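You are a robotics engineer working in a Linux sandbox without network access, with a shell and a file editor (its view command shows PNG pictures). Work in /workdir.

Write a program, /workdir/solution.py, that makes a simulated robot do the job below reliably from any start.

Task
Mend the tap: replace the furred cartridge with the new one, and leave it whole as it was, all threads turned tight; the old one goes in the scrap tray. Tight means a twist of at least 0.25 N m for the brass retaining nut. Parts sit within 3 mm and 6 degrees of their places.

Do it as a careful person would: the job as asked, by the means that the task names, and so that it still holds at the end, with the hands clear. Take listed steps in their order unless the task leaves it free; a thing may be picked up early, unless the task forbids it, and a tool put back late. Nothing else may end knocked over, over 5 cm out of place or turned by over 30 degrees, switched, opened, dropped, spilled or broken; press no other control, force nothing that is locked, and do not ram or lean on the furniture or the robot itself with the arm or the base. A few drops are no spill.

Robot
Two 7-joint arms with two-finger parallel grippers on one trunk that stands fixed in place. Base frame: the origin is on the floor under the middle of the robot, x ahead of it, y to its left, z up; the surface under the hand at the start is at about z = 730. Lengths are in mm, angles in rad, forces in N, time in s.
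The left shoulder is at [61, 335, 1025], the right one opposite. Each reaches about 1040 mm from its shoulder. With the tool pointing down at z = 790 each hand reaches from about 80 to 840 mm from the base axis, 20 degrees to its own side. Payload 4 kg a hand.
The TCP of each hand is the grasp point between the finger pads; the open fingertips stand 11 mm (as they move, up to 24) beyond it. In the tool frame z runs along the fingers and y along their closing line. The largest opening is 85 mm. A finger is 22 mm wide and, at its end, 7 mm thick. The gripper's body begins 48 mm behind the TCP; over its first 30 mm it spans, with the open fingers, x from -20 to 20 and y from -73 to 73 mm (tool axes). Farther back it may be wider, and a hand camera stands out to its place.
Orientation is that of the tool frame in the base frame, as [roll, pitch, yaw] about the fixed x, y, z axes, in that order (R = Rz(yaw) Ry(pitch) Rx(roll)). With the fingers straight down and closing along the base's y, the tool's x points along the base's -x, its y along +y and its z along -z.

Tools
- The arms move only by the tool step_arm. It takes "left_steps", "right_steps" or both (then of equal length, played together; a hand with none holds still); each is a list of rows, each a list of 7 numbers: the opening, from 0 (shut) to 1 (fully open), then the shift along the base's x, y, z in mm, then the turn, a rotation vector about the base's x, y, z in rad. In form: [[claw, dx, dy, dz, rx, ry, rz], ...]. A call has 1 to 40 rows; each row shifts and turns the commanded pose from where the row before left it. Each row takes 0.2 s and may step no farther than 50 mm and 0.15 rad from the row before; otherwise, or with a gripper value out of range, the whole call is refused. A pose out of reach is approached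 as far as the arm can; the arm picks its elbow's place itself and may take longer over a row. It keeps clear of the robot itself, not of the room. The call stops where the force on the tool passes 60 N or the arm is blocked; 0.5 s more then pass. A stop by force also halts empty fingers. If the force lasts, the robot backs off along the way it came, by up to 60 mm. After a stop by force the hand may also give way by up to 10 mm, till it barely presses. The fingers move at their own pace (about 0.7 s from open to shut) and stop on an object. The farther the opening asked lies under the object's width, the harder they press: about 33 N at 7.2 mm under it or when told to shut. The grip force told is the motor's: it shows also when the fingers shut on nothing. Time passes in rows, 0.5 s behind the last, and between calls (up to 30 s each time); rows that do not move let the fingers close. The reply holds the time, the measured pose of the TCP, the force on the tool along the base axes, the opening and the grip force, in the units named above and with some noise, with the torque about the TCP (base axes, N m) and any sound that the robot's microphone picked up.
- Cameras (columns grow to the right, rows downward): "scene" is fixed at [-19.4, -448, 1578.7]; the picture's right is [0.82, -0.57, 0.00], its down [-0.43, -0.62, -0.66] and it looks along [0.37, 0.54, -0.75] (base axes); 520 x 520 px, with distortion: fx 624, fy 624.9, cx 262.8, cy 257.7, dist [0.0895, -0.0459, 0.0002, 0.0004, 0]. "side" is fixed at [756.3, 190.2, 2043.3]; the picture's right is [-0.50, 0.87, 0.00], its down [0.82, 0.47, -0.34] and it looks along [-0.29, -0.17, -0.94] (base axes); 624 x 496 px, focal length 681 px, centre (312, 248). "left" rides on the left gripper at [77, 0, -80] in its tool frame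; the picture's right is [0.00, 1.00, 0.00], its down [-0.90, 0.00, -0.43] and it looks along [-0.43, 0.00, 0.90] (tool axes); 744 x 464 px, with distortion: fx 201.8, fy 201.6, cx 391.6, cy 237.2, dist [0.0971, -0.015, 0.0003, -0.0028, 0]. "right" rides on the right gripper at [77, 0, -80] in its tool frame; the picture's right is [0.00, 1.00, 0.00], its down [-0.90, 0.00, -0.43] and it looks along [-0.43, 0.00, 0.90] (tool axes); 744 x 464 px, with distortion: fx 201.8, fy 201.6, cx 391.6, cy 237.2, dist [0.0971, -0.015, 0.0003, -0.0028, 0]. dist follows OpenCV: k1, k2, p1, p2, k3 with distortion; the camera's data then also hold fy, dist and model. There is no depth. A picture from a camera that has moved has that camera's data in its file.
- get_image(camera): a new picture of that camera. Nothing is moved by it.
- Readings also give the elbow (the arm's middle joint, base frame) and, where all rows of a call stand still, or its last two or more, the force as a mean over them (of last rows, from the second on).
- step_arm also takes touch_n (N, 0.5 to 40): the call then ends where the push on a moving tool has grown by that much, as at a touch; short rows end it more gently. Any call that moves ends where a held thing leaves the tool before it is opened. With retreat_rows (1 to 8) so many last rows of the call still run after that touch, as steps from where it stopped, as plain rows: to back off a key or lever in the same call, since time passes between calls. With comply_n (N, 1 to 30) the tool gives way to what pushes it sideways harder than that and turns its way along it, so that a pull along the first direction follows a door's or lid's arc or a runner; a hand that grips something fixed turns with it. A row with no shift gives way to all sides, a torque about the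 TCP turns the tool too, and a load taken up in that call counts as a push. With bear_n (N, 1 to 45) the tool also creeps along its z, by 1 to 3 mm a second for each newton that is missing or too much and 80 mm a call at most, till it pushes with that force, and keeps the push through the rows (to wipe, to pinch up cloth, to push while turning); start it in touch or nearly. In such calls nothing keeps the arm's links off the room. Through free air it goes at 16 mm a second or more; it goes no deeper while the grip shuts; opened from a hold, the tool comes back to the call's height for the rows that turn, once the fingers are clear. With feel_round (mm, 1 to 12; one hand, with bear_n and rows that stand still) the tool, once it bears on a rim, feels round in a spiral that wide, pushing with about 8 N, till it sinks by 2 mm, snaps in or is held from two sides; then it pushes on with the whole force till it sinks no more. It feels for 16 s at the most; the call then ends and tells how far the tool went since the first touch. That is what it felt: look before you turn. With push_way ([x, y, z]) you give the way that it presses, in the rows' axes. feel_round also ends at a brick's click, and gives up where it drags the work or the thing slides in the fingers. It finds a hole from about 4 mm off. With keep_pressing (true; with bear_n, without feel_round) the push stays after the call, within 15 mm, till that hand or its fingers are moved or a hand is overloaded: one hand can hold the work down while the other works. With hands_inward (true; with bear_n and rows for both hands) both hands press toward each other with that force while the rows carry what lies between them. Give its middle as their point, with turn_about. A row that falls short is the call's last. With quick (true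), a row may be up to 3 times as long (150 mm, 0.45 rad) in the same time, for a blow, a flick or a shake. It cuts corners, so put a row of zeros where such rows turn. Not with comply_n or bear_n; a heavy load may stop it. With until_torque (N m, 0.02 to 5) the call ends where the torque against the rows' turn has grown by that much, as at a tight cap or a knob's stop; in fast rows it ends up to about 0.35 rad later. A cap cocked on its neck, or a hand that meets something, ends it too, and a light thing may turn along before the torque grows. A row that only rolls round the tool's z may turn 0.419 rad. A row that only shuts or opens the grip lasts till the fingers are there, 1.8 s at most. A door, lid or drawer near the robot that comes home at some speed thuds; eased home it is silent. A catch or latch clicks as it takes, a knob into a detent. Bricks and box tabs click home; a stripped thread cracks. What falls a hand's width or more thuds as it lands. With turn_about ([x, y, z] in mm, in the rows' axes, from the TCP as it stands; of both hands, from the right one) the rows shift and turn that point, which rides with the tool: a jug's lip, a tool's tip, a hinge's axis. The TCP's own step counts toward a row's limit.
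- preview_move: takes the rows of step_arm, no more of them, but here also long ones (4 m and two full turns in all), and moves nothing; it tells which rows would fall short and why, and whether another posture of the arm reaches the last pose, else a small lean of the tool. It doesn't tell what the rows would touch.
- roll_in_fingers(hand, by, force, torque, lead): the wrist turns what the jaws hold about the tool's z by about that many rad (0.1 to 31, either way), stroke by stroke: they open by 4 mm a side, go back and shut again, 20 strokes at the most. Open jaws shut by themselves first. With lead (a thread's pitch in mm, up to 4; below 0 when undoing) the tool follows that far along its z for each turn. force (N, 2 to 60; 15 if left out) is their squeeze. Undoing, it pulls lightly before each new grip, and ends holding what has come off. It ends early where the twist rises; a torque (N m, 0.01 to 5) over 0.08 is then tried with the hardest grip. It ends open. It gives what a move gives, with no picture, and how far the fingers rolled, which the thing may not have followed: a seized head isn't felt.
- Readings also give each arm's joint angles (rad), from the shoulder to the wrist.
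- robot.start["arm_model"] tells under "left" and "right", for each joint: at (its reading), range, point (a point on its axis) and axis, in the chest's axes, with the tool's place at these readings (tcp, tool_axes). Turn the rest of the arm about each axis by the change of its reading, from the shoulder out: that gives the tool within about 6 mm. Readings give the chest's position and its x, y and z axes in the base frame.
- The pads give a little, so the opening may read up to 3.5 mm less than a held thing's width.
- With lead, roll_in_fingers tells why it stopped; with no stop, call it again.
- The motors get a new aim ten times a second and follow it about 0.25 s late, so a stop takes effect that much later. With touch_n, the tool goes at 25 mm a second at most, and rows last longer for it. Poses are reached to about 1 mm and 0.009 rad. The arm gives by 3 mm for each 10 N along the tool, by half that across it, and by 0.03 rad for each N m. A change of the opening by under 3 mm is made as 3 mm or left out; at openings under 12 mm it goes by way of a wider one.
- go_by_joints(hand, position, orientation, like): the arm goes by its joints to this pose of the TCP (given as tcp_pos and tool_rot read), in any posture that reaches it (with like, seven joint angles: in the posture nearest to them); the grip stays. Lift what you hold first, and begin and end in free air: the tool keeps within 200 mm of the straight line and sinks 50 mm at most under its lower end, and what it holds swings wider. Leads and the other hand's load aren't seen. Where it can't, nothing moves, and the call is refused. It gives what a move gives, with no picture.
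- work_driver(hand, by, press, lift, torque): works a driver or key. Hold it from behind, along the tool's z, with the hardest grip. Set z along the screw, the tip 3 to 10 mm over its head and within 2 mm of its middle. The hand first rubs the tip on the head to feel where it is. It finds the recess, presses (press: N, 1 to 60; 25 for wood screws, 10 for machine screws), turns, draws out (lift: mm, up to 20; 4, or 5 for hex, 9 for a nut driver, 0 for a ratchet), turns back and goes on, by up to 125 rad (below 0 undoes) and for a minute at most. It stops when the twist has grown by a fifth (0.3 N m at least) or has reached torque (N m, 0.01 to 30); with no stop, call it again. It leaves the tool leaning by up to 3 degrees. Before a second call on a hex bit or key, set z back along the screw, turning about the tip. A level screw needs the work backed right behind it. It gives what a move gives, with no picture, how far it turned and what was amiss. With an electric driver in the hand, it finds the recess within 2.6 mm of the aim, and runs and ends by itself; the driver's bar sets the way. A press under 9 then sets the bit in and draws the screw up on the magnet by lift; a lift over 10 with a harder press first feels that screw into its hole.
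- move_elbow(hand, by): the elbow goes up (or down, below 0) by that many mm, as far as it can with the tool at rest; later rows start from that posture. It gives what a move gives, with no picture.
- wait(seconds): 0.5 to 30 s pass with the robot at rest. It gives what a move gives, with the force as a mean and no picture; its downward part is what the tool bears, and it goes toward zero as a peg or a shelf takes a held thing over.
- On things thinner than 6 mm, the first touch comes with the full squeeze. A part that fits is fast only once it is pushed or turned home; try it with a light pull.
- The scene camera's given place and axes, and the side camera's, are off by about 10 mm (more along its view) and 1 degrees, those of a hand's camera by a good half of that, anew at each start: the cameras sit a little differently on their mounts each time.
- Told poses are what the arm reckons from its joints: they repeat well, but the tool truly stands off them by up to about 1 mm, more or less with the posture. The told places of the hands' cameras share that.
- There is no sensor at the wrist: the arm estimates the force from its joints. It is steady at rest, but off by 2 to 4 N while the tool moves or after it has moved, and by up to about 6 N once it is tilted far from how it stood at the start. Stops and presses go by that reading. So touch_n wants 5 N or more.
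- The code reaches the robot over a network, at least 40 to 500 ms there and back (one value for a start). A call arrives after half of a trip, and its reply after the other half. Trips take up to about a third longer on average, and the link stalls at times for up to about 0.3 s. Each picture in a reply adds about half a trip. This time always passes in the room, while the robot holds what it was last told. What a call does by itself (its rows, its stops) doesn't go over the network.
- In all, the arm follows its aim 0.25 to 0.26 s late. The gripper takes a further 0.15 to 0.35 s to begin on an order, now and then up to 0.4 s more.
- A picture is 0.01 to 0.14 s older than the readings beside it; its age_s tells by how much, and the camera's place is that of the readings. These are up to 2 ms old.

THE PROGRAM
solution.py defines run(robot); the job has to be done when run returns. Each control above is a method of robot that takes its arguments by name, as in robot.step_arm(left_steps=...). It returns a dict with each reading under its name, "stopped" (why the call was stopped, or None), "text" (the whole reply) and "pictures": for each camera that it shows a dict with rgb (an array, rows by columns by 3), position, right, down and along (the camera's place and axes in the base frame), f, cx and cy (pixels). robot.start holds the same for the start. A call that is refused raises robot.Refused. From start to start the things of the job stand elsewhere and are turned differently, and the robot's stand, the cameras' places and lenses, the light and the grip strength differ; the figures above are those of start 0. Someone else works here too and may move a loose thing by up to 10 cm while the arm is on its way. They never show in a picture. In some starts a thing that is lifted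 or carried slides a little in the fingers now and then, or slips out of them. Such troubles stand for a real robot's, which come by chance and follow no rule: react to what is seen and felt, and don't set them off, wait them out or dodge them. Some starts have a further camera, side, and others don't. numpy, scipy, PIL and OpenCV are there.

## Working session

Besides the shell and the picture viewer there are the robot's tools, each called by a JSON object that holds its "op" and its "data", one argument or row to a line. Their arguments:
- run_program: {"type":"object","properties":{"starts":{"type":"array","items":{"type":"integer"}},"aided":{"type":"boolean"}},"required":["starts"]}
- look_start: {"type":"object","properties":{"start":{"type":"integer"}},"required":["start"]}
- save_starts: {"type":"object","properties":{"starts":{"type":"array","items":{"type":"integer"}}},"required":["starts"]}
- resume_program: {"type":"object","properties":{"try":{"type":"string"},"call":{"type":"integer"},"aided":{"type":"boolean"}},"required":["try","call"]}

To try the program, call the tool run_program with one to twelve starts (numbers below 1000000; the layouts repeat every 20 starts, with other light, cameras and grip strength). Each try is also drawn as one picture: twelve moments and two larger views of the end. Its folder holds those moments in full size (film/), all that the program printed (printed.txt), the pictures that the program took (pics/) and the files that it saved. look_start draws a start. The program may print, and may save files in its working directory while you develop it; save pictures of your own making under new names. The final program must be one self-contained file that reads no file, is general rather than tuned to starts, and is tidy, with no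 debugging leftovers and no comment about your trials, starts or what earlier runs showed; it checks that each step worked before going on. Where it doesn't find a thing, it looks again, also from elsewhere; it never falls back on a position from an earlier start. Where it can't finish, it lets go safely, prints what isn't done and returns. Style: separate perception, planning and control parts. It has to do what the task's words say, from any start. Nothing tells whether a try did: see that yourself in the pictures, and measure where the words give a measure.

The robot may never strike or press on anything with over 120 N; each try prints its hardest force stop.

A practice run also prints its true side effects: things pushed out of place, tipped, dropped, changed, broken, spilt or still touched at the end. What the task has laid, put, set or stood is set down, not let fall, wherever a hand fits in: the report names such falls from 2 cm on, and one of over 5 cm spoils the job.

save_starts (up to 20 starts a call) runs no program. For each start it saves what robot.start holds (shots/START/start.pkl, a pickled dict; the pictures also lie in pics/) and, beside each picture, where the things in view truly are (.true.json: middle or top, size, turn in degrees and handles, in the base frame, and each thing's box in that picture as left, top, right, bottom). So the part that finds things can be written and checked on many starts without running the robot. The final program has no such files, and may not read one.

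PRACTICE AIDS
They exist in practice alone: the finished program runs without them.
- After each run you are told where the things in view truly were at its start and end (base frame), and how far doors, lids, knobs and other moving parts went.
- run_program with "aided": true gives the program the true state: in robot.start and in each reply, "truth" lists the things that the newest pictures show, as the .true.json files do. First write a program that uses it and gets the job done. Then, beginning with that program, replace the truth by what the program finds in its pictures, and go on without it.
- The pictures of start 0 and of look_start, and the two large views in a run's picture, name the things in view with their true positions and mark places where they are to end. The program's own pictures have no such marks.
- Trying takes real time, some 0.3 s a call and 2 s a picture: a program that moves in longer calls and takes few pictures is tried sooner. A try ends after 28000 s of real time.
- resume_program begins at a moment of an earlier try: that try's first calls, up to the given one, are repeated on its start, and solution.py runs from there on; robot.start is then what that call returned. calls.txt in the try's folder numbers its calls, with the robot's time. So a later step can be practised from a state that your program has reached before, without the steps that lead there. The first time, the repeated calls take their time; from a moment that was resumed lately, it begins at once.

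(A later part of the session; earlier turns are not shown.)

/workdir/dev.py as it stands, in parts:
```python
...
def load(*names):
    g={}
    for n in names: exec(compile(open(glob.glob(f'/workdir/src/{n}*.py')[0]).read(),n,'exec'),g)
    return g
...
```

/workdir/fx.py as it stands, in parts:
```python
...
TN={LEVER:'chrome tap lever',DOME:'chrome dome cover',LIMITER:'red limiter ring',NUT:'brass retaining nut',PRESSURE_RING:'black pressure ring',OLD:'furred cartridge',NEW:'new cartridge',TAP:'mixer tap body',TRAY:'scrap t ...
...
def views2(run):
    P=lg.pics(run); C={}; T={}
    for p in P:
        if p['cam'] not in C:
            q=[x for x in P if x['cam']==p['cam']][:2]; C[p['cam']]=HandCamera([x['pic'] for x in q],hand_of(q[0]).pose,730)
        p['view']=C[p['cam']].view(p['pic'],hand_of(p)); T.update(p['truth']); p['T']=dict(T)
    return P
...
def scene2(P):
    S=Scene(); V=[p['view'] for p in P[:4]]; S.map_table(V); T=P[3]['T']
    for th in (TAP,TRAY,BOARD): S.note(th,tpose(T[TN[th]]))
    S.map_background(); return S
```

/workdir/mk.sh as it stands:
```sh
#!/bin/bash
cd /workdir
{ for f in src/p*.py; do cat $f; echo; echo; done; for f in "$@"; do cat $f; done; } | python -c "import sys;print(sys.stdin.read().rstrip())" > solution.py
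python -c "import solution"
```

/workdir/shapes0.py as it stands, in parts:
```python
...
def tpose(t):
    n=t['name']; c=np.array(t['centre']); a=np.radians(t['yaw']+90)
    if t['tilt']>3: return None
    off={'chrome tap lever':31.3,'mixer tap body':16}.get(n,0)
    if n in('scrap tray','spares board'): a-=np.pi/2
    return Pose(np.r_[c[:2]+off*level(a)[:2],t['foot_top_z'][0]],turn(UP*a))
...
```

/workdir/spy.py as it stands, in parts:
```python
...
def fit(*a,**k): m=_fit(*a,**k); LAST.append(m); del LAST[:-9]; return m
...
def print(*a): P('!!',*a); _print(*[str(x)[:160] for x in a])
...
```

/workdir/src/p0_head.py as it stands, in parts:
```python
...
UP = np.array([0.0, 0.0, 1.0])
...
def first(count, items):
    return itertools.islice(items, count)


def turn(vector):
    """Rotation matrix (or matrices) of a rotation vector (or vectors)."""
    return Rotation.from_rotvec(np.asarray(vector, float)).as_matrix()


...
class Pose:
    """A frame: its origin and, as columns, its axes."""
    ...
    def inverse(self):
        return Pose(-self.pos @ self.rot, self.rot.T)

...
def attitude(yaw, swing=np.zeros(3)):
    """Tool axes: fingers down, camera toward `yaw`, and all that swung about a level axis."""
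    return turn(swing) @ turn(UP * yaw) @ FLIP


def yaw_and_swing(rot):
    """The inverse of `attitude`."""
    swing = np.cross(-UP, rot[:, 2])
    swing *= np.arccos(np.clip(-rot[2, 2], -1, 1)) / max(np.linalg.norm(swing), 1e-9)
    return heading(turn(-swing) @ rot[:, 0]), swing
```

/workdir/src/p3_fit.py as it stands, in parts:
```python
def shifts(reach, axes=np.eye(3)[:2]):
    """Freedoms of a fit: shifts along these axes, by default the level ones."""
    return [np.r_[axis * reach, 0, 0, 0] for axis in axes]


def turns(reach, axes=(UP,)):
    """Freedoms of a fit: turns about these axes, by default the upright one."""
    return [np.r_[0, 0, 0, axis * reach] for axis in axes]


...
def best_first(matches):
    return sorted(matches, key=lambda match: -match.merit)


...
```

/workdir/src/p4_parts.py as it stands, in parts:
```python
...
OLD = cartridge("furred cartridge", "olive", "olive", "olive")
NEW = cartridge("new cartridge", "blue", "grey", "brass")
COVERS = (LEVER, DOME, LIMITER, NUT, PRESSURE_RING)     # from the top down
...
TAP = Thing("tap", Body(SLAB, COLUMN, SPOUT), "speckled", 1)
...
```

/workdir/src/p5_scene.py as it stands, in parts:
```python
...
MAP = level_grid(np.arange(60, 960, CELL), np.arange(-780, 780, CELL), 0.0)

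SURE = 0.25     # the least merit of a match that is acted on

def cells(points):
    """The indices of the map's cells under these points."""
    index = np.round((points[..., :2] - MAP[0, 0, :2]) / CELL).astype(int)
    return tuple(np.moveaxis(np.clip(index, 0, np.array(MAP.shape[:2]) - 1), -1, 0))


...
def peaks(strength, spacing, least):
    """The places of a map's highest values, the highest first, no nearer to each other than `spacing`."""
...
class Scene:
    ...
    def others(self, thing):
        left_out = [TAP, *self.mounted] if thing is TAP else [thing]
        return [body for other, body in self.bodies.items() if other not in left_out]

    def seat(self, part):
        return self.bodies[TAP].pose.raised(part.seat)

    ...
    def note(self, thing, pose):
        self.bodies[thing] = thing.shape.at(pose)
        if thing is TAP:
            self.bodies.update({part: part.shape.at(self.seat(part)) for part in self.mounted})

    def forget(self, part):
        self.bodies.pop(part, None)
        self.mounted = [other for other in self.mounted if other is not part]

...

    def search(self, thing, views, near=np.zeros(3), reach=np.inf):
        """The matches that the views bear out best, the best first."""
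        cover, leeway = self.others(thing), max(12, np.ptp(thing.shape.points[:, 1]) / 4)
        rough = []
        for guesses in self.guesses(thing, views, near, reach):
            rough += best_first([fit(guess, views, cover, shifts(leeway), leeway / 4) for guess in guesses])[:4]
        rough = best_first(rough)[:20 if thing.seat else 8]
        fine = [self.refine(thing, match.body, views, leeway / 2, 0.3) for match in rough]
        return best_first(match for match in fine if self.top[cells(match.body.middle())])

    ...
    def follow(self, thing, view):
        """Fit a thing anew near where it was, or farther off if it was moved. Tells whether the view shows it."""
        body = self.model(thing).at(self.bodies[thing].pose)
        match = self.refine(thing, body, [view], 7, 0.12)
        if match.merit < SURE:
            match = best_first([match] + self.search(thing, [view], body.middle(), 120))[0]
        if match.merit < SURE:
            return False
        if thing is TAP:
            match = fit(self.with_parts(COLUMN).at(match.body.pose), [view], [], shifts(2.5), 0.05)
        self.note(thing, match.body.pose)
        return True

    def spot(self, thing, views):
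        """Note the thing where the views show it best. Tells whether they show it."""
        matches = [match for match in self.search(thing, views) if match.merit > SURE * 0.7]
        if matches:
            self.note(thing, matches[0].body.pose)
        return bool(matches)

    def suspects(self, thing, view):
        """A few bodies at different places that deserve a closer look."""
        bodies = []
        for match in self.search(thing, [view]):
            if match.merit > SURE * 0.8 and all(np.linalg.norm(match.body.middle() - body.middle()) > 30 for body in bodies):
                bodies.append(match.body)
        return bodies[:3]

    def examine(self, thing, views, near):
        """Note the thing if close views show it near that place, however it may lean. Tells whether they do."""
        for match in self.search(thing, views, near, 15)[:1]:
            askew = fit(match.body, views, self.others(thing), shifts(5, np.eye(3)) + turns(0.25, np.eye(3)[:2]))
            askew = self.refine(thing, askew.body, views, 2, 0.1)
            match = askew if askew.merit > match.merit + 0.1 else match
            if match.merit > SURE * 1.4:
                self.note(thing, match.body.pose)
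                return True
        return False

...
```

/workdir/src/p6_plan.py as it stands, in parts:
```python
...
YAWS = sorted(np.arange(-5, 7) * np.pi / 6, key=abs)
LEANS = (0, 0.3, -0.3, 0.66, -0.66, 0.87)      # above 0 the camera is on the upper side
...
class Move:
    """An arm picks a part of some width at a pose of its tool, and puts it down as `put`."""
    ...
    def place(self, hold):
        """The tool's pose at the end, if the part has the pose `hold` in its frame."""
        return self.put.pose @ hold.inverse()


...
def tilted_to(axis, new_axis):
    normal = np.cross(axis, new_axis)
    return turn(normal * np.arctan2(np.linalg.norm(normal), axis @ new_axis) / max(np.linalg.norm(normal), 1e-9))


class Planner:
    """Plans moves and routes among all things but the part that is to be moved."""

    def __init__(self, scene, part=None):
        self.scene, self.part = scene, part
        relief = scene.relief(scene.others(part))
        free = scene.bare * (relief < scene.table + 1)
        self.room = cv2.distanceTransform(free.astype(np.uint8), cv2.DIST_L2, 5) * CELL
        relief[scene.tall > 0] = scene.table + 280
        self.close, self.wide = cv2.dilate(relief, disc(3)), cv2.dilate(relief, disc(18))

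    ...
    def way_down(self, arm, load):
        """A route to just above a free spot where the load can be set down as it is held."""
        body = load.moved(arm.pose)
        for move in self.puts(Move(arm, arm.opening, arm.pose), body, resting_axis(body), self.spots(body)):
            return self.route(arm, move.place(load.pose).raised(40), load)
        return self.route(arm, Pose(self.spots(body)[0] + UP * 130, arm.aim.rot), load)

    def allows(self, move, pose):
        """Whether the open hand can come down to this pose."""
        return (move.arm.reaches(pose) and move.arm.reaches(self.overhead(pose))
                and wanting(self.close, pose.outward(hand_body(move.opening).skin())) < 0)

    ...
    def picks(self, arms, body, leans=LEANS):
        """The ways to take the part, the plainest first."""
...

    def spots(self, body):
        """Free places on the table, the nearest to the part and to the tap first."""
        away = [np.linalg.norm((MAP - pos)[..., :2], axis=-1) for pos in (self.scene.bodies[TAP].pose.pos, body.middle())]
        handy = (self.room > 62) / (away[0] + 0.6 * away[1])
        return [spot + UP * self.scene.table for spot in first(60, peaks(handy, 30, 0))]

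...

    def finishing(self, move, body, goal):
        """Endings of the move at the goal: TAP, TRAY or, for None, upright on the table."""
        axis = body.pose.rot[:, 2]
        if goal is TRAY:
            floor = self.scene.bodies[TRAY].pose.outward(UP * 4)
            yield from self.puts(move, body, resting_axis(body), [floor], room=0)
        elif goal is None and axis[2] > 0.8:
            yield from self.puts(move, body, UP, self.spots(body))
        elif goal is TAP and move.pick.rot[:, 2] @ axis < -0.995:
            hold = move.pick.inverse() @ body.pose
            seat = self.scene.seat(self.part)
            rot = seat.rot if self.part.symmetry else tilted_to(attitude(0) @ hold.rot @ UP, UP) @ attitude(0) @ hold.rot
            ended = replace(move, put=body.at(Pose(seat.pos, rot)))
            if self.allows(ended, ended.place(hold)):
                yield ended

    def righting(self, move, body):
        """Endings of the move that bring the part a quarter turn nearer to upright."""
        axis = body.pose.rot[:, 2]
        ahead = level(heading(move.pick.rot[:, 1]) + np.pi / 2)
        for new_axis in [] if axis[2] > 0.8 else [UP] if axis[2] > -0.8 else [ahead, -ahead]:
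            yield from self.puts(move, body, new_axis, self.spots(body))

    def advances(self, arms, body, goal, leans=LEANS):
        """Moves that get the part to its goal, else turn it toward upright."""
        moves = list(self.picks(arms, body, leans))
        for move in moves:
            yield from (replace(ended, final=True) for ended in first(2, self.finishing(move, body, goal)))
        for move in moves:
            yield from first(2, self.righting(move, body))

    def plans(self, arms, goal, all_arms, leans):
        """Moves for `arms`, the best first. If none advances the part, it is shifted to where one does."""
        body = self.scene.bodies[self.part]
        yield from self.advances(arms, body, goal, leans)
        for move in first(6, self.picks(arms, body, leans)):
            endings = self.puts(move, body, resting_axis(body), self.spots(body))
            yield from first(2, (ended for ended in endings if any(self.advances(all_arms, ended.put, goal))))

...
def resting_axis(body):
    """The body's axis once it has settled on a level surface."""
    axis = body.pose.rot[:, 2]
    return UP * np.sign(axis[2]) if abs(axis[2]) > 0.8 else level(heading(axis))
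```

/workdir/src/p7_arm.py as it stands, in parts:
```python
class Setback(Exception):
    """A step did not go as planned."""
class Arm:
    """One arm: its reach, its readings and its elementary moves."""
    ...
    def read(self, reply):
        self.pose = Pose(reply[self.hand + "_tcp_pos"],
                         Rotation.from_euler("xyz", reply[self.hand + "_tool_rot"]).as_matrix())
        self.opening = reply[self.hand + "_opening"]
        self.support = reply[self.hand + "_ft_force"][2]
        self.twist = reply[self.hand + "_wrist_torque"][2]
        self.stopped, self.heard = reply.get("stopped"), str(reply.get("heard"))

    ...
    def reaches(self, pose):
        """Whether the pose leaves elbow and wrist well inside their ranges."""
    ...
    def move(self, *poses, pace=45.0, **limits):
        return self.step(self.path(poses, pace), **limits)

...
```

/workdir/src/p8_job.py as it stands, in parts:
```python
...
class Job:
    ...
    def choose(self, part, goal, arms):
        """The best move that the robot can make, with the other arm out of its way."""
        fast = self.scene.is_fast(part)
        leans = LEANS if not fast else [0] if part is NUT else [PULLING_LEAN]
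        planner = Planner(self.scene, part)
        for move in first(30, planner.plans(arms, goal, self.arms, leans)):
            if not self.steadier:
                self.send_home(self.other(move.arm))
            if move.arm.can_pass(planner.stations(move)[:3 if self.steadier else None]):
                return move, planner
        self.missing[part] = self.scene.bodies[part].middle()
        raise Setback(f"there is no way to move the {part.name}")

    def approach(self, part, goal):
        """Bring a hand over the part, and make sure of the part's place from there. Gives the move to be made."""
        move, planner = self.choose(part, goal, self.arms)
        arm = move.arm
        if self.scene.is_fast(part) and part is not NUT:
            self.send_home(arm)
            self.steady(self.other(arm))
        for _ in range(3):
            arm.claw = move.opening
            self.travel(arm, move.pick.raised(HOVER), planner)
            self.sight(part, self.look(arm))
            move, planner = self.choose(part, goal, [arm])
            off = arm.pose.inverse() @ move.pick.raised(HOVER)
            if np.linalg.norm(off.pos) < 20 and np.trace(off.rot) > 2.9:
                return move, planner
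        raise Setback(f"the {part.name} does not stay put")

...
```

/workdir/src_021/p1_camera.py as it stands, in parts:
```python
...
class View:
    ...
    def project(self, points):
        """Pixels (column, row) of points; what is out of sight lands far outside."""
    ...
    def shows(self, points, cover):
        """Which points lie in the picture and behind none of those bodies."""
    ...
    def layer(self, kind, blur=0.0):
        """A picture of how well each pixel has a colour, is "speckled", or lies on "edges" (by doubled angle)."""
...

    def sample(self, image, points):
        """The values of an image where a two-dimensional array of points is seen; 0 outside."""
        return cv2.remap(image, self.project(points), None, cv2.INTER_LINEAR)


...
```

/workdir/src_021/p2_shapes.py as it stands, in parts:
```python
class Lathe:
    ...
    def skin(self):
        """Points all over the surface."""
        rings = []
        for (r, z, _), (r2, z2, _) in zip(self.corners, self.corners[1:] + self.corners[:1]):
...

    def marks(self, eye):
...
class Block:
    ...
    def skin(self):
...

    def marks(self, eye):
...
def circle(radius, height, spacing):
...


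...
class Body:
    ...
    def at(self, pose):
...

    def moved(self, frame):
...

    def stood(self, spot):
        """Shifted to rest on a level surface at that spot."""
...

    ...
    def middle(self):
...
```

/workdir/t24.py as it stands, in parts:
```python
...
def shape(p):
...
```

View /workdir/view/a.png

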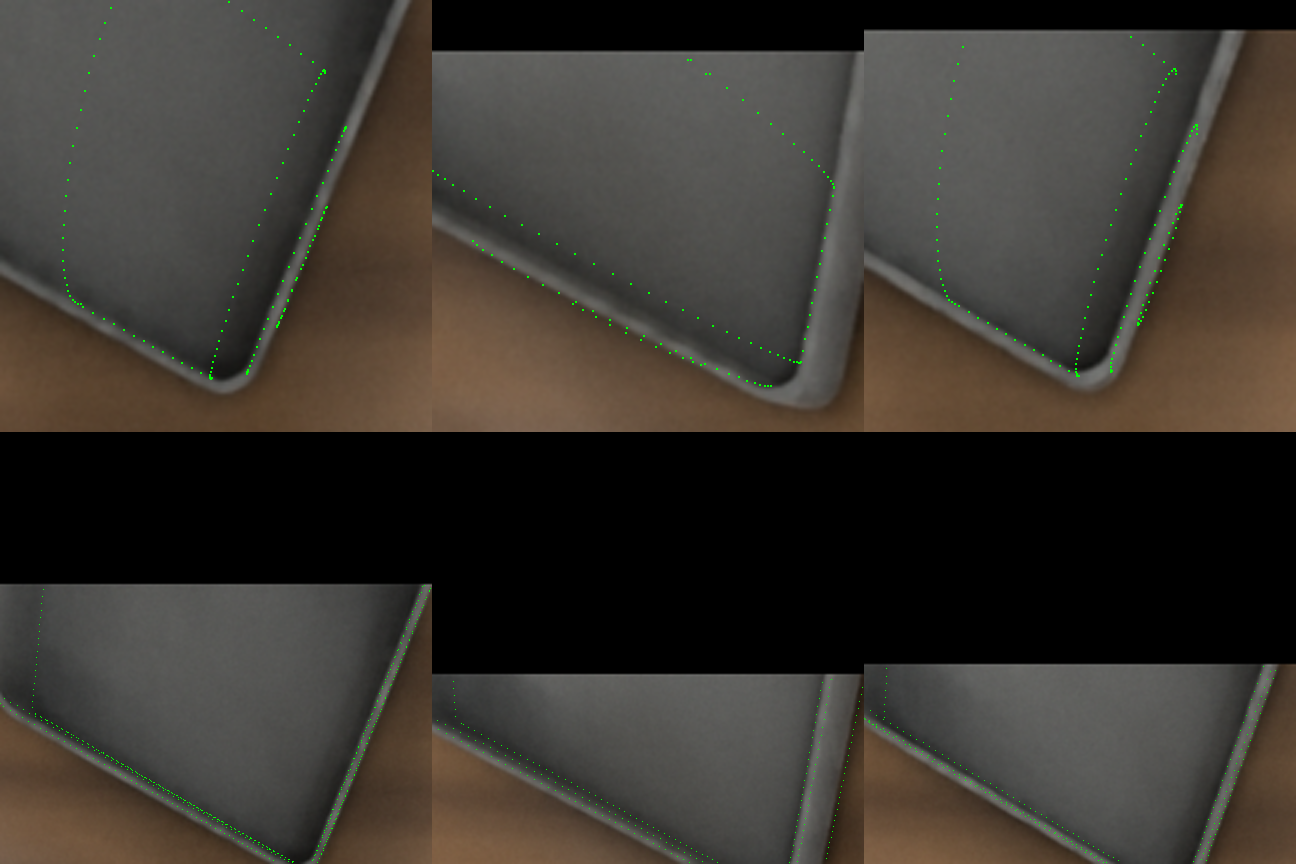

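```bash
cd /workdir; python - <<'E'
def sub(path,old,new):
    s=open(path).read(); assert s.count(old)==1,(path,old,s.count(old)); open(path,'w').write(s.replace(old,new))
sub('src/p1_camera.py','''    def sample(self, image, points):''','''    def without(self, bodies):
        """The same view, but blind to the edges that these bodies account for."""
        view, edges = copy.copy(self), self.layer("edges").copy()
        for body in bodies:
            points = body.marks(self.eye)[0]
            points = points[self.shows(points, bodies)]
            radii = 1.5 + 1.5 * self.focal[0] / np.linalg.norm(points - self.eye, axis=1)
            for (column, row), radius in zip(self.project(points), radii):
                cv2.circle(edges, (round(column), round(row)), round(radius), (0, 0), -1)
        view.layers = {("edges", 0.0): edges}
        return view

    def sample(self, image, points):''')
p='src/p5_scene.py'
sub(p,'''        rough = []
        for guesses''','''        views, rough = [view.without(cover) for view in views], []
        for guesses''')
sub(p,'''        if match.merit < SURE:
            match = best_first([match] + self.search(thing, [view], body.middle(), 120))[0]
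        if match.merit < SURE:
            return False
''','''        if match.merit < SURE:
            match = best_first([match] + self.search(thing, [view], body.middle(), 120))[0]
            if match.merit < CERTAIN:
                return False
''')
sub(p,'''SURE = 0.25     # the least merit of a match that is acted on''','''LIKELY, SURE, CERTAIN = 0.18, 0.25, 0.35    # the merit that a match needs: to be looked into, expected, unexpected''')
sub(p,'SURE * 0.7','LIKELY'); sub(p,'SURE * 0.8','LIKELY'); sub(p,'SURE * 1.4','CERTAIN')
sub(p,'''            askew = fit(match.body, views, self.others(thing), shifts(5, np.eye(3)) + turns(0.25, np.eye(3)[:2]))
''','''            cover = self.others(thing)
            views = [view.without(cover) for view in views]
            askew = fit(match.body, views, cover, shifts(5, np.eye(3)) + turns(0.25, np.eye(3)[:2]))
''')
sub('src/p8_job.py','''        raise Setback(f"the {part.name} does not stay put")''','''        self.missing[part] = self.scene.bodies[part].middle()
        raise Setback(f"the {part.name} does not stay put")''')
E
cat > t30.py <<'E'
from fx import *
P=views2('022_start64'); S=scene2(P); T=P[-1]['T']
for x in (*COVERS,OLD): S.forget(x); S.note(x,tpose(T[TN[x]]))
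S.note(NEW,tpose(T[TN[NEW]]))
class R: start=pickle.load(open('runs/022_start64/log.pkl','rb'))[0][1]
A=[Arm(R,'right'),Arm(R,'left')]; pl=Planner(S,NEW); b=S.bodies[NEW]
pk=list(pl.picks(A,b)); print(len(pk),set(m.arm.hand for m in pk))
sp=pl.spots(b); print(len(sp),[tuple(s[:2].astype(int).tolist()) for s in sp])
for a in A: print(a.hand,[a.reaches(Pose([631,-70,z],attitude(0))) for z in (866,945)])
for s in sp:
    if any(pl.advances(A,b.stood(s),TAP)): print('ok',s)
cv2.imwrite('view/a.png',cv2.resize(np.dstack([np.clip(pl.room*2,0,255),S.bare*100,(pl.room>62)*255]).astype(np.uint8)[::-1,::-1],None,fx=2,fy=2))
E
export OMP_NUM_THREADS=1; python t29.py 022_start63 DOME 8 > o2.txt & python t30.py; wait; cat o2.txt
```

```text
62 {'right', 'left'}
60 [(642, 69), (672, 72), (660, 102), (702, 69), (690, 99), (663, 132), (657, 162), (693, 129), (732, 63), (720, 96), (651, 192), (687, 159), (537, 273), (723, 126), (681, 189), (648, 222), (567, 276), (636, 252), (678, 219), (600, 276), (543, 303), (708, 204), (666, 249), (573, 306), (630, 282), (606, 306), (537, 333), (705, 234), (660, 279), (567, 336), (693, 264), (636, 312), (600, 336), (516, 360), (666, 309), (723, -204), (546, 363), (723, 267), (696, 294), (630, 342), (489, 375), (582, 363), (459, 378), (660, 339), (726, 297), (693, 324), (519, 390), (612, 369), (720, -234), (561, 390), (645, 369), (591, 393), (492, 405), (723, 327), (687, 354), (462, 408), (753, 312), (540, 414), (627, 396), (570, 420)]
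right [np.True_, np.True_]
left [False, False]
022_start63 11 [ 632.  -21. 1080.] true None false m0.19(e0.19 w0.18 c0.57 s0.89)[337.  57. 753.] 22s
022_start63 12 [405. 340. 971.] true None false m0.21(e0.25 w0.24 c0.33 s0.79)[475. 333. 759.] 5s
022_start63 13 [406. 410. 971.] true None false m0.17(e0.18 w0.13 c0.68 s0.67)[343. 233. 759.] 6s
022_start63 14 [ 416. -430.  957.] true None false 8s
022_start63 15 [ 416. -359.  957.] true None false m0.23(e0.23 w0.19 c0.71 s1.00)[ 332. -199.  759.] 8s
022_start63 30 [ 372. -111. 1078.] true None false m0.23(e0.31 w0.18 c0.40 s1.00)[ 524. -155.  759.] 15s
022_start63 31 [ 396. -435.  957.] true None false m0.12(e0.12 w0.11 c0.96 s0.83)[ 449. -336.  763.] 8s
022_start63 32 [ 396. -364.  957.] true None false m0.18(e0.18 w0.22 c0.79 s0.90)[ 437. -327.  780.] 8s
```

View /workdir/view/a.png

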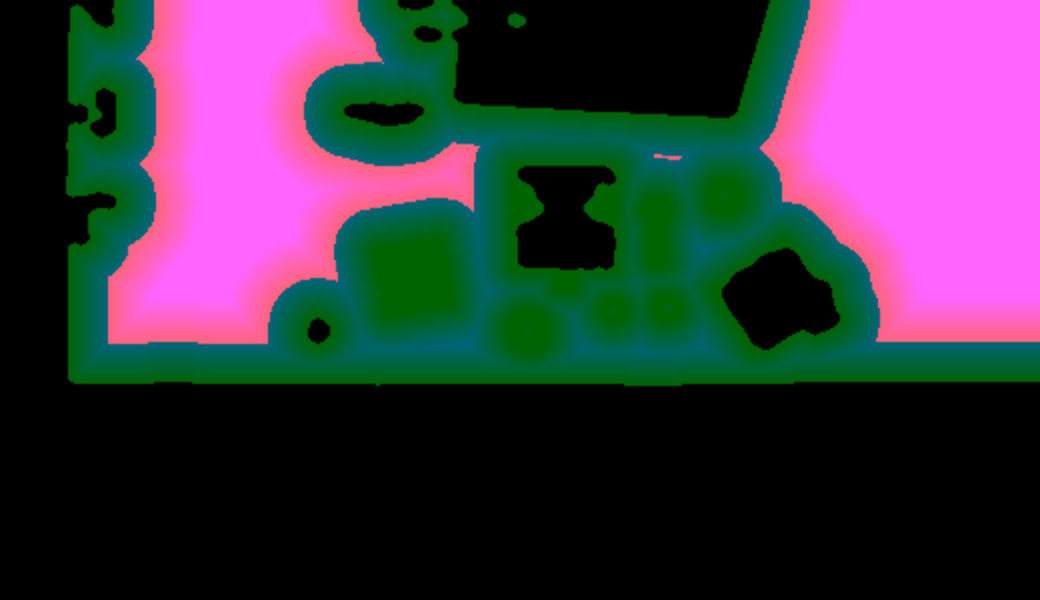

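```bash
cd /workdir; python - <<'E'
def sub(path,old,new):
    s=open(path).read(); assert s.count(old)==1,(path,old,s.count(old)); open(path,'w').write(s.replace(old,new))
p='src/p5_scene.py'
sub(p,'''        views, rough = [view.without(cover) for view in views], []''','''        views, rough = self.weeded(thing, views), []''')
sub(p,'''            cover = self.others(thing)
            views = [view.without(cover) for view in views]
            askew = fit(match.body, views, cover, shifts(5, np.eye(3)) + turns(0.25, np.eye(3)[:2]))
''','''            views, freedoms = self.weeded(thing, views), shifts(5, np.eye(3)) + turns(0.25, np.eye(3)[:2])
            askew = fit(match.body, views, self.others(thing), freedoms)
''')
sub(p,'''    def search(self''','''    def weeded(self, thing, views):
        """The views without the edges of the other things on the table, which might pass for this thing's."""
        return [view.without([body for body in self.others(thing) if body in self.others(TAP)]) for view in views]

    def search(self''')
p='src/p6_plan.py'
s=open(p).read(); a=s.index('    def spots('); b=s.index('    def finishing(')
s=s[:a]+'''    def spots(self, near, room):
        """Places on the table with that much room round them, the nearest to the tap and to `near` first."""
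        away = [np.linalg.norm((MAP - pos)[..., :2], axis=-1) for pos in (self.scene.bodies[TAP].pose.pos, near)]
        handy = (self.room > room) / (away[0] + 0.6 * away[1])
        return [spot + UP * self.scene.table for spot in first(50, peaks(handy, 30, 0))]

    def puts(self, move, body, axis, spots):
        """The move with each possible way of ending it at one of the spots, the part's axis tilted as given."""
        hold = move.pick.inverse() @ body.pose
        rot = tilted_to(body.pose.rot[:, 2], axis) @ move.pick.rot
        if -rot[2, 2] < np.cos(0.95):
            return
        for yaw, spot in itertools.product(YAWS, spots):
            turned = turn(UP * (yaw - yaw_and_swing(rot)[0])) @ rot
            ended = replace(move, put=body.at(Pose(rot=turned) @ hold).stood(spot))
            if self.allows(ended, ended.place(hold)):
                yield ended

    def parkings(self, move, body, axis):
        """Endings of the move on the bare table: first those with plenty of room, then tighter ones."""
        for room in (40, 20):
            for ended in self.puts(move, body, axis, self.spots(body.middle(), room + 20)):
                if self.room[cells(ended.put.skin())].min() >= room:
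                    yield ended

'''+s[b:]
s=s.replace("[floor], room=0)","[floor])").replace("self.puts(move, body, UP, self.spots(body))","self.parkings(move, body, UP)")
s=s.replace("self.puts(move, body, new_axis, self.spots(body))","self.parkings(move, body, new_axis)")
s=s.replace("self.puts(move, body, resting_axis(body), self.spots(body))","self.parkings(move, body, resting_axis(body))")
s=s.replace("self.puts(Move(arm, arm.opening, arm.pose), body, resting_axis(body), self.spots(body))","self.parkings(Move(arm, arm.opening, arm.pose), body, resting_axis(body))")
s=s.replace("self.spots(body)[0]","self.spots(body.middle(), 50)[0]")
open(p,'w').write(s)
E
cat > t30.py <<'E'
from fx import *
P=views2('022_start64'); S=scene2(P); T=P[-1]['T']
for x in (*COVERS,OLD): S.forget(x); S.note(x,tpose(T[TN[x]]))
S.note(NEW,tpose(T[TN[NEW]]))
class R: start=pickle.load(open('runs/022_start64/log.pkl','rb'))[0][1]
A=[Arm(R,'right'),Arm(R,'left')]; pl=Planner(S,NEW); t=time.time()
for m in first(3,pl.plans(A,TAP,A,LEANS)): print(m.arm.hand,m.put.pose.pos,time.time()-t)
E
export OMP_NUM_THREADS=1; python t29.py 022_start63 DOME 1 > o2.txt & python t30.py; wait; cat o2.txt; grep -B4 'did not arrive' runs/022_start61/out.txt | cut -c1-200; grep -E '^\*|^!!|preview' runs/022_start62/out.txt | cut -c1-170 | grep -A14 -B4 'left the tool'
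```

```text
left [444.  75. 730.] 0.2005298137664795
left [444.  75. 730.] 1.2421801090240479
left [444.  75. 730.] 1.3872392177581787
022_start63 11 [ 632.  -21. 1080.] true m0.54(e0.54 w0.55 c0.81 s1.00) false m0.06(e0.56 w0.38 c0.62 s0.07)[562. -15. 769.] 23s
* search lever ['e0.65 c0.57 [516. -65. 767.]'] err [ -18.7    2.2 -114.1] tilt 90/0 42s
  #153 t737 advance/find/look_at/travel r [517.1, -100.2, 875.0] F [1.5, 1.4, -0.8] Tz 0.06 op 85.1   
  #154 pic44 advance/find/look_at/look/picture
  #155 t739 advance/find/look_at/travel r [516.7, -33.8, 900.2] F [-5.6, -8.1, 38.9] Tz -0.03 op 86.6   
!! Trying again: the right hand did not arrive (None)
* seated dome cover True e0.57 c0.89 [ 0.   0.  -0.4] [822.0, 867.0]
* plan lever right [ 549. -207.  755.] [0.05 0.   0.  ] -> [533. -70. 868.] 0 True 0.0s
* follow lever True  e0.70 c0.63 err [ 1.  -0.4 -1. ] tilt 0/0 0s
* plan lever right [ 549. -207.  755.] [0.05 0.   0.  ] -> [533. -70. 868.] 0 True 0.0s
!! Trying again: the right hand did not arrive (stopped in row 5 (right hand): the held thing left the tool; the commanded pose is now the measured one)
* search lever ['e0.70 c0.75 [ 538. -202.  744.]'] err [ 1.3  0.5 -1. ] tilt 0/0 43s
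* search lever ['e0.71 c0.68 [ 538. -202.  744.]'] err [ 0.7  0.2 -1. ] tilt 0/0 9s
* examine lever True e0.75 c0.70 err [ 0.7  0.2 -1. ] tilt 0/0
* plan lever right [ 554. -203.  755.] [-0.07  0.   -0.  ] -> [533. -70. 868.] 0 True 0.0s
* follow lever True  e0.74 c0.64 err [ 0.1  0.1 -1. ] tilt 0/0 0s
* plan lever right [ 554. -203.  755.] [-0.06  0.   -0.  ] -> [533. -70. 868.] 0 True 0.0s
* held lever e0.63 c0.66 -> e0.63 c0.66 moved [0. 0. 0.] 0.0deg err [ 0.2  0.2 -1.2] tilt 0/0
* follow tap True e0.45 c0.78 e0.55 c0.77 err [-0.5  0.1 -0.5] tilt 0/0 0s
* follow tap True e0.40 c0.88 e0.46 c0.91 err [-0.9  0.5 -0.5] tilt 0/0 0s
* seated lever True e0.56 c0.93 [-0.  -0.3 -0.7] [868.0, 894.0]
!! The tap is mended.
```

```bash
cd /workdir; python - <<'E'
def sub(path,old,new):
    s=open(path).read(); assert s.count(old)==1,(path,old,s.count(old)); open(path,'w').write(s.replace(old,new))
p='src/p6_plan.py'
sub(p,'''    """Plans moves and routes among all things but the part that is to be moved."""''','''    """Plans moves and routes among all things but the part to be moved; with no part, as if the tap were whole."""''')
sub(p,'''        relief = scene.relief(scene.others(part))
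''','''        covers = [] if part or TAP not in scene.bodies else [cover.shape.at(scene.seat(cover)) for cover in COVERS]
        relief = scene.relief(scene.others(part) + covers)
''')
E
./mk.sh spy.py
```

```text
(no output)
```

{"op": "run_program", "data": {
  "starts": [81,83,84,85,66,67,68,69],
  "aided": true
}}

```text
start 81: the program ran to its end; ended at 771 s after 471 calls; force stops 0; side effects: none; picture: runs/023_start81/film.png
truly, at the start (base frame, mm): new cartridge middle [552.0, 160.0, 769.0], turned -35.0 degrees; chrome dome cover middle [581.0, -70.0, 845.0], turned -90.0 degrees; chrome tap lever middle [550.0, -70.0, 881.0], turned -90.0 degrees; scrap tray top [530.0, -333.0, 734.0], turned -127.0 degrees; mixer tap body middle [565.0, -70.0, 783.0], turned -90.0 degrees; scrap tray middle [530.0, -333.0, 744.0], turned -127.0 degrees; spares board middle [592.0, 263.0, 734.0], turned -128.0 degrees
truly, at the end (base frame, mm): new cartridge middle [581.0, -70.0, 841.0], turned -35.0 degrees; chrome dome cover middle [581.0, -70.0, 845.0], turned -90.0 degrees; chrome tap lever middle [550.0, -71.0, 881.0], turned -88.0 degrees; furred cartridge middle [531.0, -333.0, 773.0], turned -90.0 degrees; scrap tray top [530.0, -333.0, 734.0], turned -127.0 degrees; scrap tray middle [530.0, -333.0, 744.0], turned -127.0 degrees; spares board middle [592.0, 263.0, 734.0], turned -128.0 degrees; mixer tap body middle [565.0, -70.0, 783.0], turned -90.0 degrees
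Trying again: the fingers shut to 0.0 mm on the limiter ring
The tap is mended.

start 83: the program ran to its end; ended at 806 s after 457 calls; force stops 0; side effects: none; picture: runs/023_start83/film.png
truly, at the start (base frame, mm): new cartridge middle [485.0, 341.0, 747.0], turned -38.0 degrees; chrome dome cover middle [581.0, -20.0, 845.0], turned -90.0 degrees; chrome tap lever middle [550.0, -20.0, 881.0], turned -90.0 degrees; scrap tray top [484.0, -320.0, 734.0], turned -116.0 degrees; spares board middle [435.0, 235.0, 734.0], turned -128.0 degrees; scrap tray middle [484.0, -320.0, 744.0], turned -116.0 degrees; mixer tap body middle [565.0, -20.0, 783.0], turned -90.0 degrees
truly, at the end (base frame, mm): new cartridge middle [581.0, -20.0, 841.0], turned -125.0 degrees; chrome dome cover middle [581.0, -20.0, 845.0], turned -99.0 degrees; chrome tap lever middle [550.0, -21.0, 881.0], turned -87.0 degrees; furred cartridge middle [484.0, -320.0, 773.0], turned -90.0 degrees; scrap tray top [484.0, -320.0, 734.0], turned -116.0 degrees; scrap tray middle [484.0, -320.0, 744.0], turned -116.0 degrees; spares board middle [435.0, 235.0, 734.0], turned -128.0 degrees
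The tap is mended.

start 84: the program ran to its end; ended at 983 s after 502 calls; force stops 0; side effects: none; picture: runs/023_start84/film.png
truly, at the start (base frame, mm): new cartridge middle [465.0, 299.0, 769.0], turned 154.0 degrees; chrome dome cover middle [631.0, -70.0, 845.0], turned -90.0 degrees; chrome tap lever middle [600.0, -70.0, 881.0], turned -90.0 degrees; scrap tray top [513.0, -376.0, 734.0], turned -56.0 degrees; spares board middle [543.0, 158.0, 734.0], turned -80.0 degrees; mixer tap body middle [615.0, -70.0, 783.0], turned -90.0 degrees; scrap tray middle [513.0, -376.0, 744.0], turned -56.0 degrees
truly, at the end (base frame, mm): new cartridge middle [632.0, -70.0, 841.0], turned 153.0 degrees; chrome dome cover middle [631.0, -70.0, 845.0], turned -89.0 degrees; chrome tap lever middle [600.0, -70.0, 881.0], turned -91.0 degrees; furred cartridge middle [514.0, -374.0, 773.0], turned -90.0 degrees; scrap tray top [513.0, -376.0, 734.0], turned -56.0 degrees; scrap tray middle [513.0, -376.0, 744.0], turned -56.0 degrees; spares board middle [543.0, 158.0, 734.0], turned -80.0 degrees; mixer tap body middle [616.0, -70.0, 783.0], turned -90.0 degrees
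Trying again: the fingers shut to 0.0 mm on the lever
The tap is mended.

start 85: the program ran to its end; ended at 924 s after 539 calls; force stops 0; side effects: none; picture: runs/023_start85/film.png
truly, at the start (base frame, mm): new cartridge middle [537.0, 193.0, 747.0], turned 104.0 degrees; chrome dome cover middle [531.0, -70.0, 845.0], turned -90.0 degrees; chrome tap lever middle [500.0, -70.0, 881.0], turned -90.0 degrees; scrap tray top [531.0, -312.0, 734.0], turned -123.0 degrees; scrap tray middle [531.0, -312.0, 744.0], turned -123.0 degrees; spares board middle [424.0, 217.0, 734.0], turned -78.0 degrees; mixer tap body middle [515.0, -70.0, 783.0], turned -90.0 degrees
truly, at the end (base frame, mm): new cartridge middle [532.0, -70.0, 841.0], turned 166.0 degrees; chrome dome cover middle [531.0, -70.0, 845.0], turned 60.0 degrees; chrome tap lever middle [500.0, -69.0, 881.0], turned -91.0 degrees; furred cartridge middle [535.0, -312.0, 773.0], turned -90.0 degrees; scrap tray top [531.0, -312.0, 734.0], turned -123.0 degrees; scrap tray middle [531.0, -312.0, 744.0], turned -123.0 degrees; spares board middle [424.0, 217.0, 734.0], turned -78.0 degrees; mixer tap body middle [515.0, -70.0, 783.0], turned -91.0 degrees
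Trying again: the tap is not where it was
The tap is mended.

start 66: the program ran to its end; ended at 724 s after 438 calls; force stops 0; side effects: none; picture: runs/023_start66/film.png
truly, at the start (base frame, mm): new cartridge middle [419.0, 389.0, 769.0], turned -72.0 degrees; chrome dome cover middle [431.0, -20.0, 845.0], turned -90.0 degrees; chrome tap lever middle [400.0, -20.0, 881.0], turned -90.0 degrees; scrap tray top [303.0, -336.0, 734.0], turned -86.0 degrees; mixer tap leaflet middle [719.0, -120.0, 863.0], turned -82.0 degrees; spares board middle [401.0, 287.0, 734.0], turned -105.0 degrees; scrap tray middle [303.0, -336.0, 744.0], turned -86.0 degrees; mixer tap body middle [415.0, -20.0, 783.0], turned -90.0 degrees
truly, at the end (base frame, mm): new cartridge middle [432.0, -20.0, 841.0], turned -71.0 degrees; chrome dome cover middle [431.0, -20.0, 845.0], turned -90.0 degrees; chrome tap lever middle [400.0, -21.0, 881.0], turned -89.0 degrees; furred cartridge middle [303.0, -336.0, 773.0], turned 150.0 degrees; scrap tray top [303.0, -336.0, 734.0], turned -86.0 degrees; spares board middle [401.0, 287.0, 734.0], turned -105.0 degrees; scrap tray middle [303.0, -336.0, 744.0], turned -86.0 degrees; mixer tap leaflet middle [719.0, -120.0, 863.0], turned -82.0 degrees
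The tap is mended.

start 67: the program ran to its end; ended at 775 s after 471 calls; force stops 0; side effects: none; picture: runs/023_start67/film.png
truly, at the start (base frame, mm): new cartridge middle [374.0, 402.0, 777.0], turned -66.0 degrees; chrome dome cover middle [481.0, 80.0, 845.0], turned -90.0 degrees; chrome tap lever middle [450.0, 80.0, 881.0], turned -90.0 degrees; scrap tray top [388.0, -233.0, 734.0], turned -97.0 degrees; mixer tap body middle [465.0, 80.0, 783.0], turned -90.0 degrees; spares board middle [405.0, 396.0, 734.0], turned -100.0 degrees; scrap tray middle [388.0, -233.0, 744.0], turned -97.0 degrees
truly, at the end (base frame, mm): new cartridge middle [481.0, 80.0, 841.0], turned -68.0 degrees; chrome dome cover middle [481.0, 80.0, 845.0], turned -91.0 degrees; chrome tap lever middle [449.0, 81.0, 881.0], turned -91.0 degrees; furred cartridge middle [389.0, -233.0, 773.0], turned -90.0 degrees; scrap tray top [388.0, -233.0, 734.0], turned -97.0 degrees; spares board middle [405.0, 396.0, 734.0], turned -100.0 degrees; scrap tray middle [388.0, -233.0, 744.0], turned -97.0 degrees; mixer tap body middle [465.0, 80.0, 783.0], turned -92.0 degrees; mixer tap leaflet middle [781.0, 146.0, 863.0], turned -100.0 degrees
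The tap is mended.

start 68: the program ran to its end; ended at 701 s after 465 calls; force stops 0; side effects: none; picture: runs/023_start68/film.png
truly, at the start (base frame, mm): new cartridge middle [576.0, 320.0, 769.0], turned -19.0 degrees; chrome dome cover middle [531.0, 80.0, 845.0], turned -90.0 degrees; chrome tap lever middle [500.0, 80.0, 881.0], turned -90.0 degrees; scrap tray top [465.0, -201.0, 734.0], turned -54.0 degrees; spares board middle [455.0, 322.0, 734.0], turned -63.0 degrees; mixer tap body middle [515.0, 80.0, 783.0], turned -90.0 degrees; scrap tray middle [465.0, -201.0, 744.0], turned -54.0 degrees
truly, at the end (base frame, mm): new cartridge middle [530.0, 80.0, 841.0], turned -16.0 degrees; red limiter ring middle [530.0, 80.0, 855.0], turned -90.0 degrees; brass retaining nut middle [530.0, 80.0, 838.0], turned 175.0 degrees; chrome dome cover middle [530.0, 80.0, 845.0], turned -95.0 degrees; chrome tap lever middle [499.0, 80.0, 881.0], turned -90.0 degrees; furred cartridge middle [467.0, -202.0, 773.0], turned -90.0 degrees; scrap tray top [465.0, -201.0, 734.0], turned -54.0 degrees; spares board middle [455.0, 322.0, 734.0], turned -63.0 degrees; scrap tray middle [465.0, -201.0, 744.0], turned -54.0 degrees; mixer tap body middle [515.0, 80.0, 783.0], turned -90.0 degrees
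The tap is mended.

start 69: the program ran to its end; ended at 813 s after 461 calls; force stops 0; side effects: none; picture: runs/023_start69/film.png
truly, at the start (base frame, mm): new cartridge middle [373.0, 127.0, 769.0], turned -105.0 degrees; chrome dome cover middle [531.0, -120.0, 845.0], turned -90.0 degrees; chrome tap lever middle [500.0, -120.0, 881.0], turned -90.0 degrees; scrap tray top [549.0, -430.0, 734.0], turned -100.0 degrees; spares board middle [513.0, 153.0, 734.0], turned -68.0 degrees; scrap tray middle [549.0, -430.0, 744.0], turned -100.0 degrees; mixer tap body middle [515.0, -120.0, 783.0], turned -90.0 degrees
truly, at the end (base frame, mm): new cartridge middle [532.0, -120.0, 841.0], turned -104.0 degrees; chrome dome cover middle [532.0, -120.0, 845.0], turned -89.0 degrees; chrome tap lever middle [500.0, -120.0, 881.0], turned -89.0 degrees; furred cartridge middle [550.0, -430.0, 773.0], turned -90.0 degrees; scrap tray top [549.0, -430.0, 734.0], turned -100.0 degrees; scrap tray middle [549.0, -430.0, 744.0], turned -100.0 degrees; mixer tap body middle [516.0, -120.0, 783.0], turned -90.0 degrees; spares board middle [513.0, 153.0, 734.0], turned -68.0 degrees
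The tap is mended.
```

```bash
cd /workdir; for s in 81 84 85; do echo == $s; grep -B14 -A9 '^!! Trying' runs/023_start$s/out.txt | sed 's#advance/##; s/tilt 0\/0//' | cut -c1-150; done
```

```text
== 81
  #341 t576 mount/send_home r [480.6, -335.2, 1080.0] F [2.6, -1.3, -0.5] Tz 0.3 op 70.1   
  #342 t580 mount/travel r [581.1, -69.4, 934.5] F [2.0, 1.0, -0.2] Tz 0.12 op 70.1   
  #343 pic41 mount/look/picture
* follow tap True m0.41(e0.41 w0.38 c0.63 s1.00) err [-0.4  0.9 -0.5]  0s
* seated retaining nut True m0.44(e0.44 w0.43 c0.68 s0.87) [ 0.   0.  -1.7] [826.0, 851.0]
* plan limiter ring right [445.  -3. 755.] [ 0.  0. -0.] -> [581. -69. 851.] 0 True 0.1s
  #345 t585 approach/travel r [444.7, -3.3, 809.3] F [1.2, -0.2, 0.5] Tz 0.08 op 50.9   
  #346 pic42 approach/look/picture
* follow limiter ring True m0.47(e0.47 w0.46 c0.78 s1.00) err [0.2 0.2 0.5]  0s
* plan limiter ring right [445.  -3. 755.] [ 0.  0. -0.] -> [581. -69. 851.] 0 True 0.1s
  #348 t586 take r [444.9, -2.4, 805.6] F [2.4, 0.3, -0.8] Tz 0.23 op 50.9   
  #349 t589 take r [445.0, -2.9, 762.7] F [1.9, 1.5, 0.7] Tz 0.21 op 50.9   
  #350 t590 take r [444.9, -2.7, 755.2] F [3.3, 0.5, 0.4] Tz 0.13 op 50.9   
  #351 t592 take r [444.7, -2.8, 755.2] F [2.9, 0.5, -0.1] Tz 0.24 op 0.0   
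!! Trying again: the fingers shut to 0.0 mm on the limiter ring
  #352 t593 let_go r [444.7, -2.8, 755.2] F [3.0, 0.7, 0.0] Tz 0.22 op 14.9   
  #353 t594 let_go r [445.2, -3.0, 810.3] F [1.5, -2.1, -0.9] Tz 0.15 op 14.9   
  #354 t600 let_go/send_home/travel r [479.1, -335.5, 1079.8] F [1.7, 2.1, 0.7] Tz 0.17 op 14.9   
  #355 t601 let_go/send_home r [480.0, -334.8, 1079.8] F [1.4, 0.1, 0.8] Tz 0.13 op 14.9   
  #356 t606 find/look_at/travel r [445.2, -2.4, 980.4] F [0.8, -1.3, 1.8] Tz 0.22 op 85.2   
  #357 pic43 find/look_at/look/picture
* search limiter ring ['m0.44(e0.44 w0.42 c0.79 s1.00) [481.  87. 734.]'] err [0.8 0.1 0.5]  1s
  #358 t611 find/look_at/send_home/travel r [480.2, -334.3, 1080.0] F [1.3, 0.6, -2.0] Tz 0.14 op 85.2   
  #359 t612 find/look_at/send_home r [480.1, -334.2, 1080.0] F [1.3, 0.6, -1.8] Tz 0.15 op 85.2   
== 84
  #442 t838 mount/press r [629.8, -68.8, 907.1] F [-0.5, 0.1, -1.5] Tz -0.04 op 27.8   
  #443 t840 mount/travel r [632.0, -69.5, 934.7] F [1.3, 0.2, -0.6] Tz 0.08 op 27.8   
  #444 pic57 mount/look/picture
* follow tap True m0.46(e0.46 w0.45 c0.80 s1.00) err [-0.5  0.3 -0.5]  0s
* seated dome cover True m0.56(e0.56 w0.54 c0.84 s0.92) [ 0.   0.  -0.1] [822.0, 867.0]
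* plan lever right [ 641. -207.  755.] [0.05 0.   0.  ] -> [632. -70. 868.] 0 True 0.1s
  #446 t846 approach/travel r [641.4, -206.8, 811.1] F [0.7, 1.4, -0.5] Tz -0.22 op 57.7   
  #447 pic58 approach/look/picture
* follow lever True m0.67(e0.67 w0.56 c0.63 s1.00) err [ 0.1  0.7 -1. ]  0s
* plan lever right [ 642. -207.  755.] [0.05 0.   0.  ] -> [632. -70. 868.] 0 True 0.1s
  #449 t848 take r [642.1, -206.3, 804.7] F [1.4, 0.7, -0.7] Tz 0.07 op 57.7   
  #450 t851 take r [641.9, -206.2, 762.9] F [1.9, -0.3, -0.6] Tz 0.01 op 57.7   
  #451 t852 take r [641.7, -206.5, 755.2] F [1.1, 0.0, 0.9] Tz 0.12 op 57.7   
  #452 t854 take r [641.7, -206.9, 755.3] F [0.8, -0.3, -0.6] Tz 0.1 op 0.0   
!! Trying again: the fingers shut to 0.0 mm on the lever
  #453 t856 let_go r [641.7, -206.9, 755.3] F [0.8, -0.3, -0.5] Tz 0.09 op 14.8   
  #454 t857 let_go r [641.2, -206.3, 809.9] F [0.7, 0.6, -1.3] Tz 0.01 op 14.8   
  #455 t862 let_go/send_home/travel r [480.7, -335.1, 1080.4] F [0.9, 0.8, -0.3] Tz -0.09 op 14.8   
  #456 t863 let_go/send_home r [480.3, -334.6, 1080.2] F [0.7, -0.4, -0.3] Tz -0.15 op 14.8   
  #457 t868 find/look_at/travel r [625.0, -207.7, 980.0] F [0.3, 0.5, -1.7] Tz -0.03 op 85.1   
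  #458 pic59 find/look_at/look/picture
* search lever ['m0.75(e0.75 w0.63 c0.72 s1.00) [ 650. -288.  744.]'] err [-0.5  1.5 -1. ]  44s
  #459 t902 find/look_at/travel r [651.2, -323.2, 844.0] F [0.9, 0.0, 1.5] Tz 0.13 op 85.1   
  #460 pic60 find/look_at/look/picture
== 85
  #14 t66 approach/steady/travel l [485.7, -10.1, 936.5] F [-1.5, 0.5, 0.7] Tz 0.15 op 0.0   
  #15 pic4 approach/steady/look/picture
* follow tap True m0.44(e0.44 w0.43 c0.84 s1.00) err [-0.7 -0.  -0.5]  0s
  #16 t68 approach/steady l [485.4, -9.7, 788.7] F [-0.8, 1.2, -0.2] Tz 0.01 op 0.0   
  #17 t70 approach/steady l [484.0, -9.8, 773.1] F [-0.7, 0.9, 0.8] Tz 0.12 op 0.0 : the force on the tool changed by as much  
  #18 t71 approach/steady l [484.3, -9.9, 773.1] F [-0.8, 1.1, 2.6] Tz 0.1 op 0.0   
  #19 t72 approach/steady l [484.2, -9.8, 773.0] F [-1.4, 2.0, 6.5] Tz 0.09 op 0.0   
  #20 t73 approach/steady l [484.3, -9.8, 773.0] F [-1.6, 2.3, 8.6] Tz 0.11 op 0.0   
  #21 t74 approach/steady l [484.3, -9.8, 773.0] F [-2.4, 3.2, 12.3] Tz 0.1 op 0.0   
  #22 t75 approach/steady l [484.3, -9.8, 773.0] F [-2.9, 3.5, 14.3] Tz 0.14 op 0.0   
  #23 t79 approach/travel r [523.0, -69.7, 949.5] F [-1.2, 0.9, 0.4] Tz 0.05 op 58.5   
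  #24 pic5 approach/look/picture
* search tap ['m0.26(e0.35 w0.32 c0.78 s0.45) [527. -69. 799.]'] err [ 0.3  0.6 -0.5]  3s
* follow tap False m0.23(e0.28 w0.33 c0.79 s0.48) err [-0.7 -0.  -0.5]  3s
!! Trying again: the tap is not where it was
  #25 t84 let_go r [522.6, -69.8, 949.3] F [-0.6, 1.4, 0.4] Tz -0.01 op 74.4   
  #26 t86 let_go r [523.5, -70.3, 1004.2] F [-2.5, 0.6, -0.8] Tz 0.01 op 74.4   
  #27 t88 let_go/release_tap l [484.4, 94.9, 949.9] F [-0.7, 0.4, 0.8] Tz 0.06 op 0.0   
  #28 t92 let_go/release_tap/send_home/travel l [479.5, 334.3, 1079.9] F [0.6, -0.8, -0.3] Tz -0.23 op 0.0   
  #29 t93 let_go/release_tap/send_home l [479.7, 334.6, 1079.5] F [0.2, -0.6, -0.4] Tz -0.15 op 0.0   
  #30 t97 let_go/send_home/travel r [480.2, -335.3, 1080.1] F [-0.3, 0.3, 0.3] Tz 0.07 op 74.4   
  #31 t99 let_go/send_home r [480.3, -335.1, 1080.1] F [0.5, 0.3, 0.5] Tz -0.02 op 74.4   
  #32 t103 find/look_at/travel r [523.5, -69.4, 980.3] F [-1.3, -0.2, 0.6] Tz 0.03 op 85.1   
  #33 pic6 find/look_at/look/picture
```

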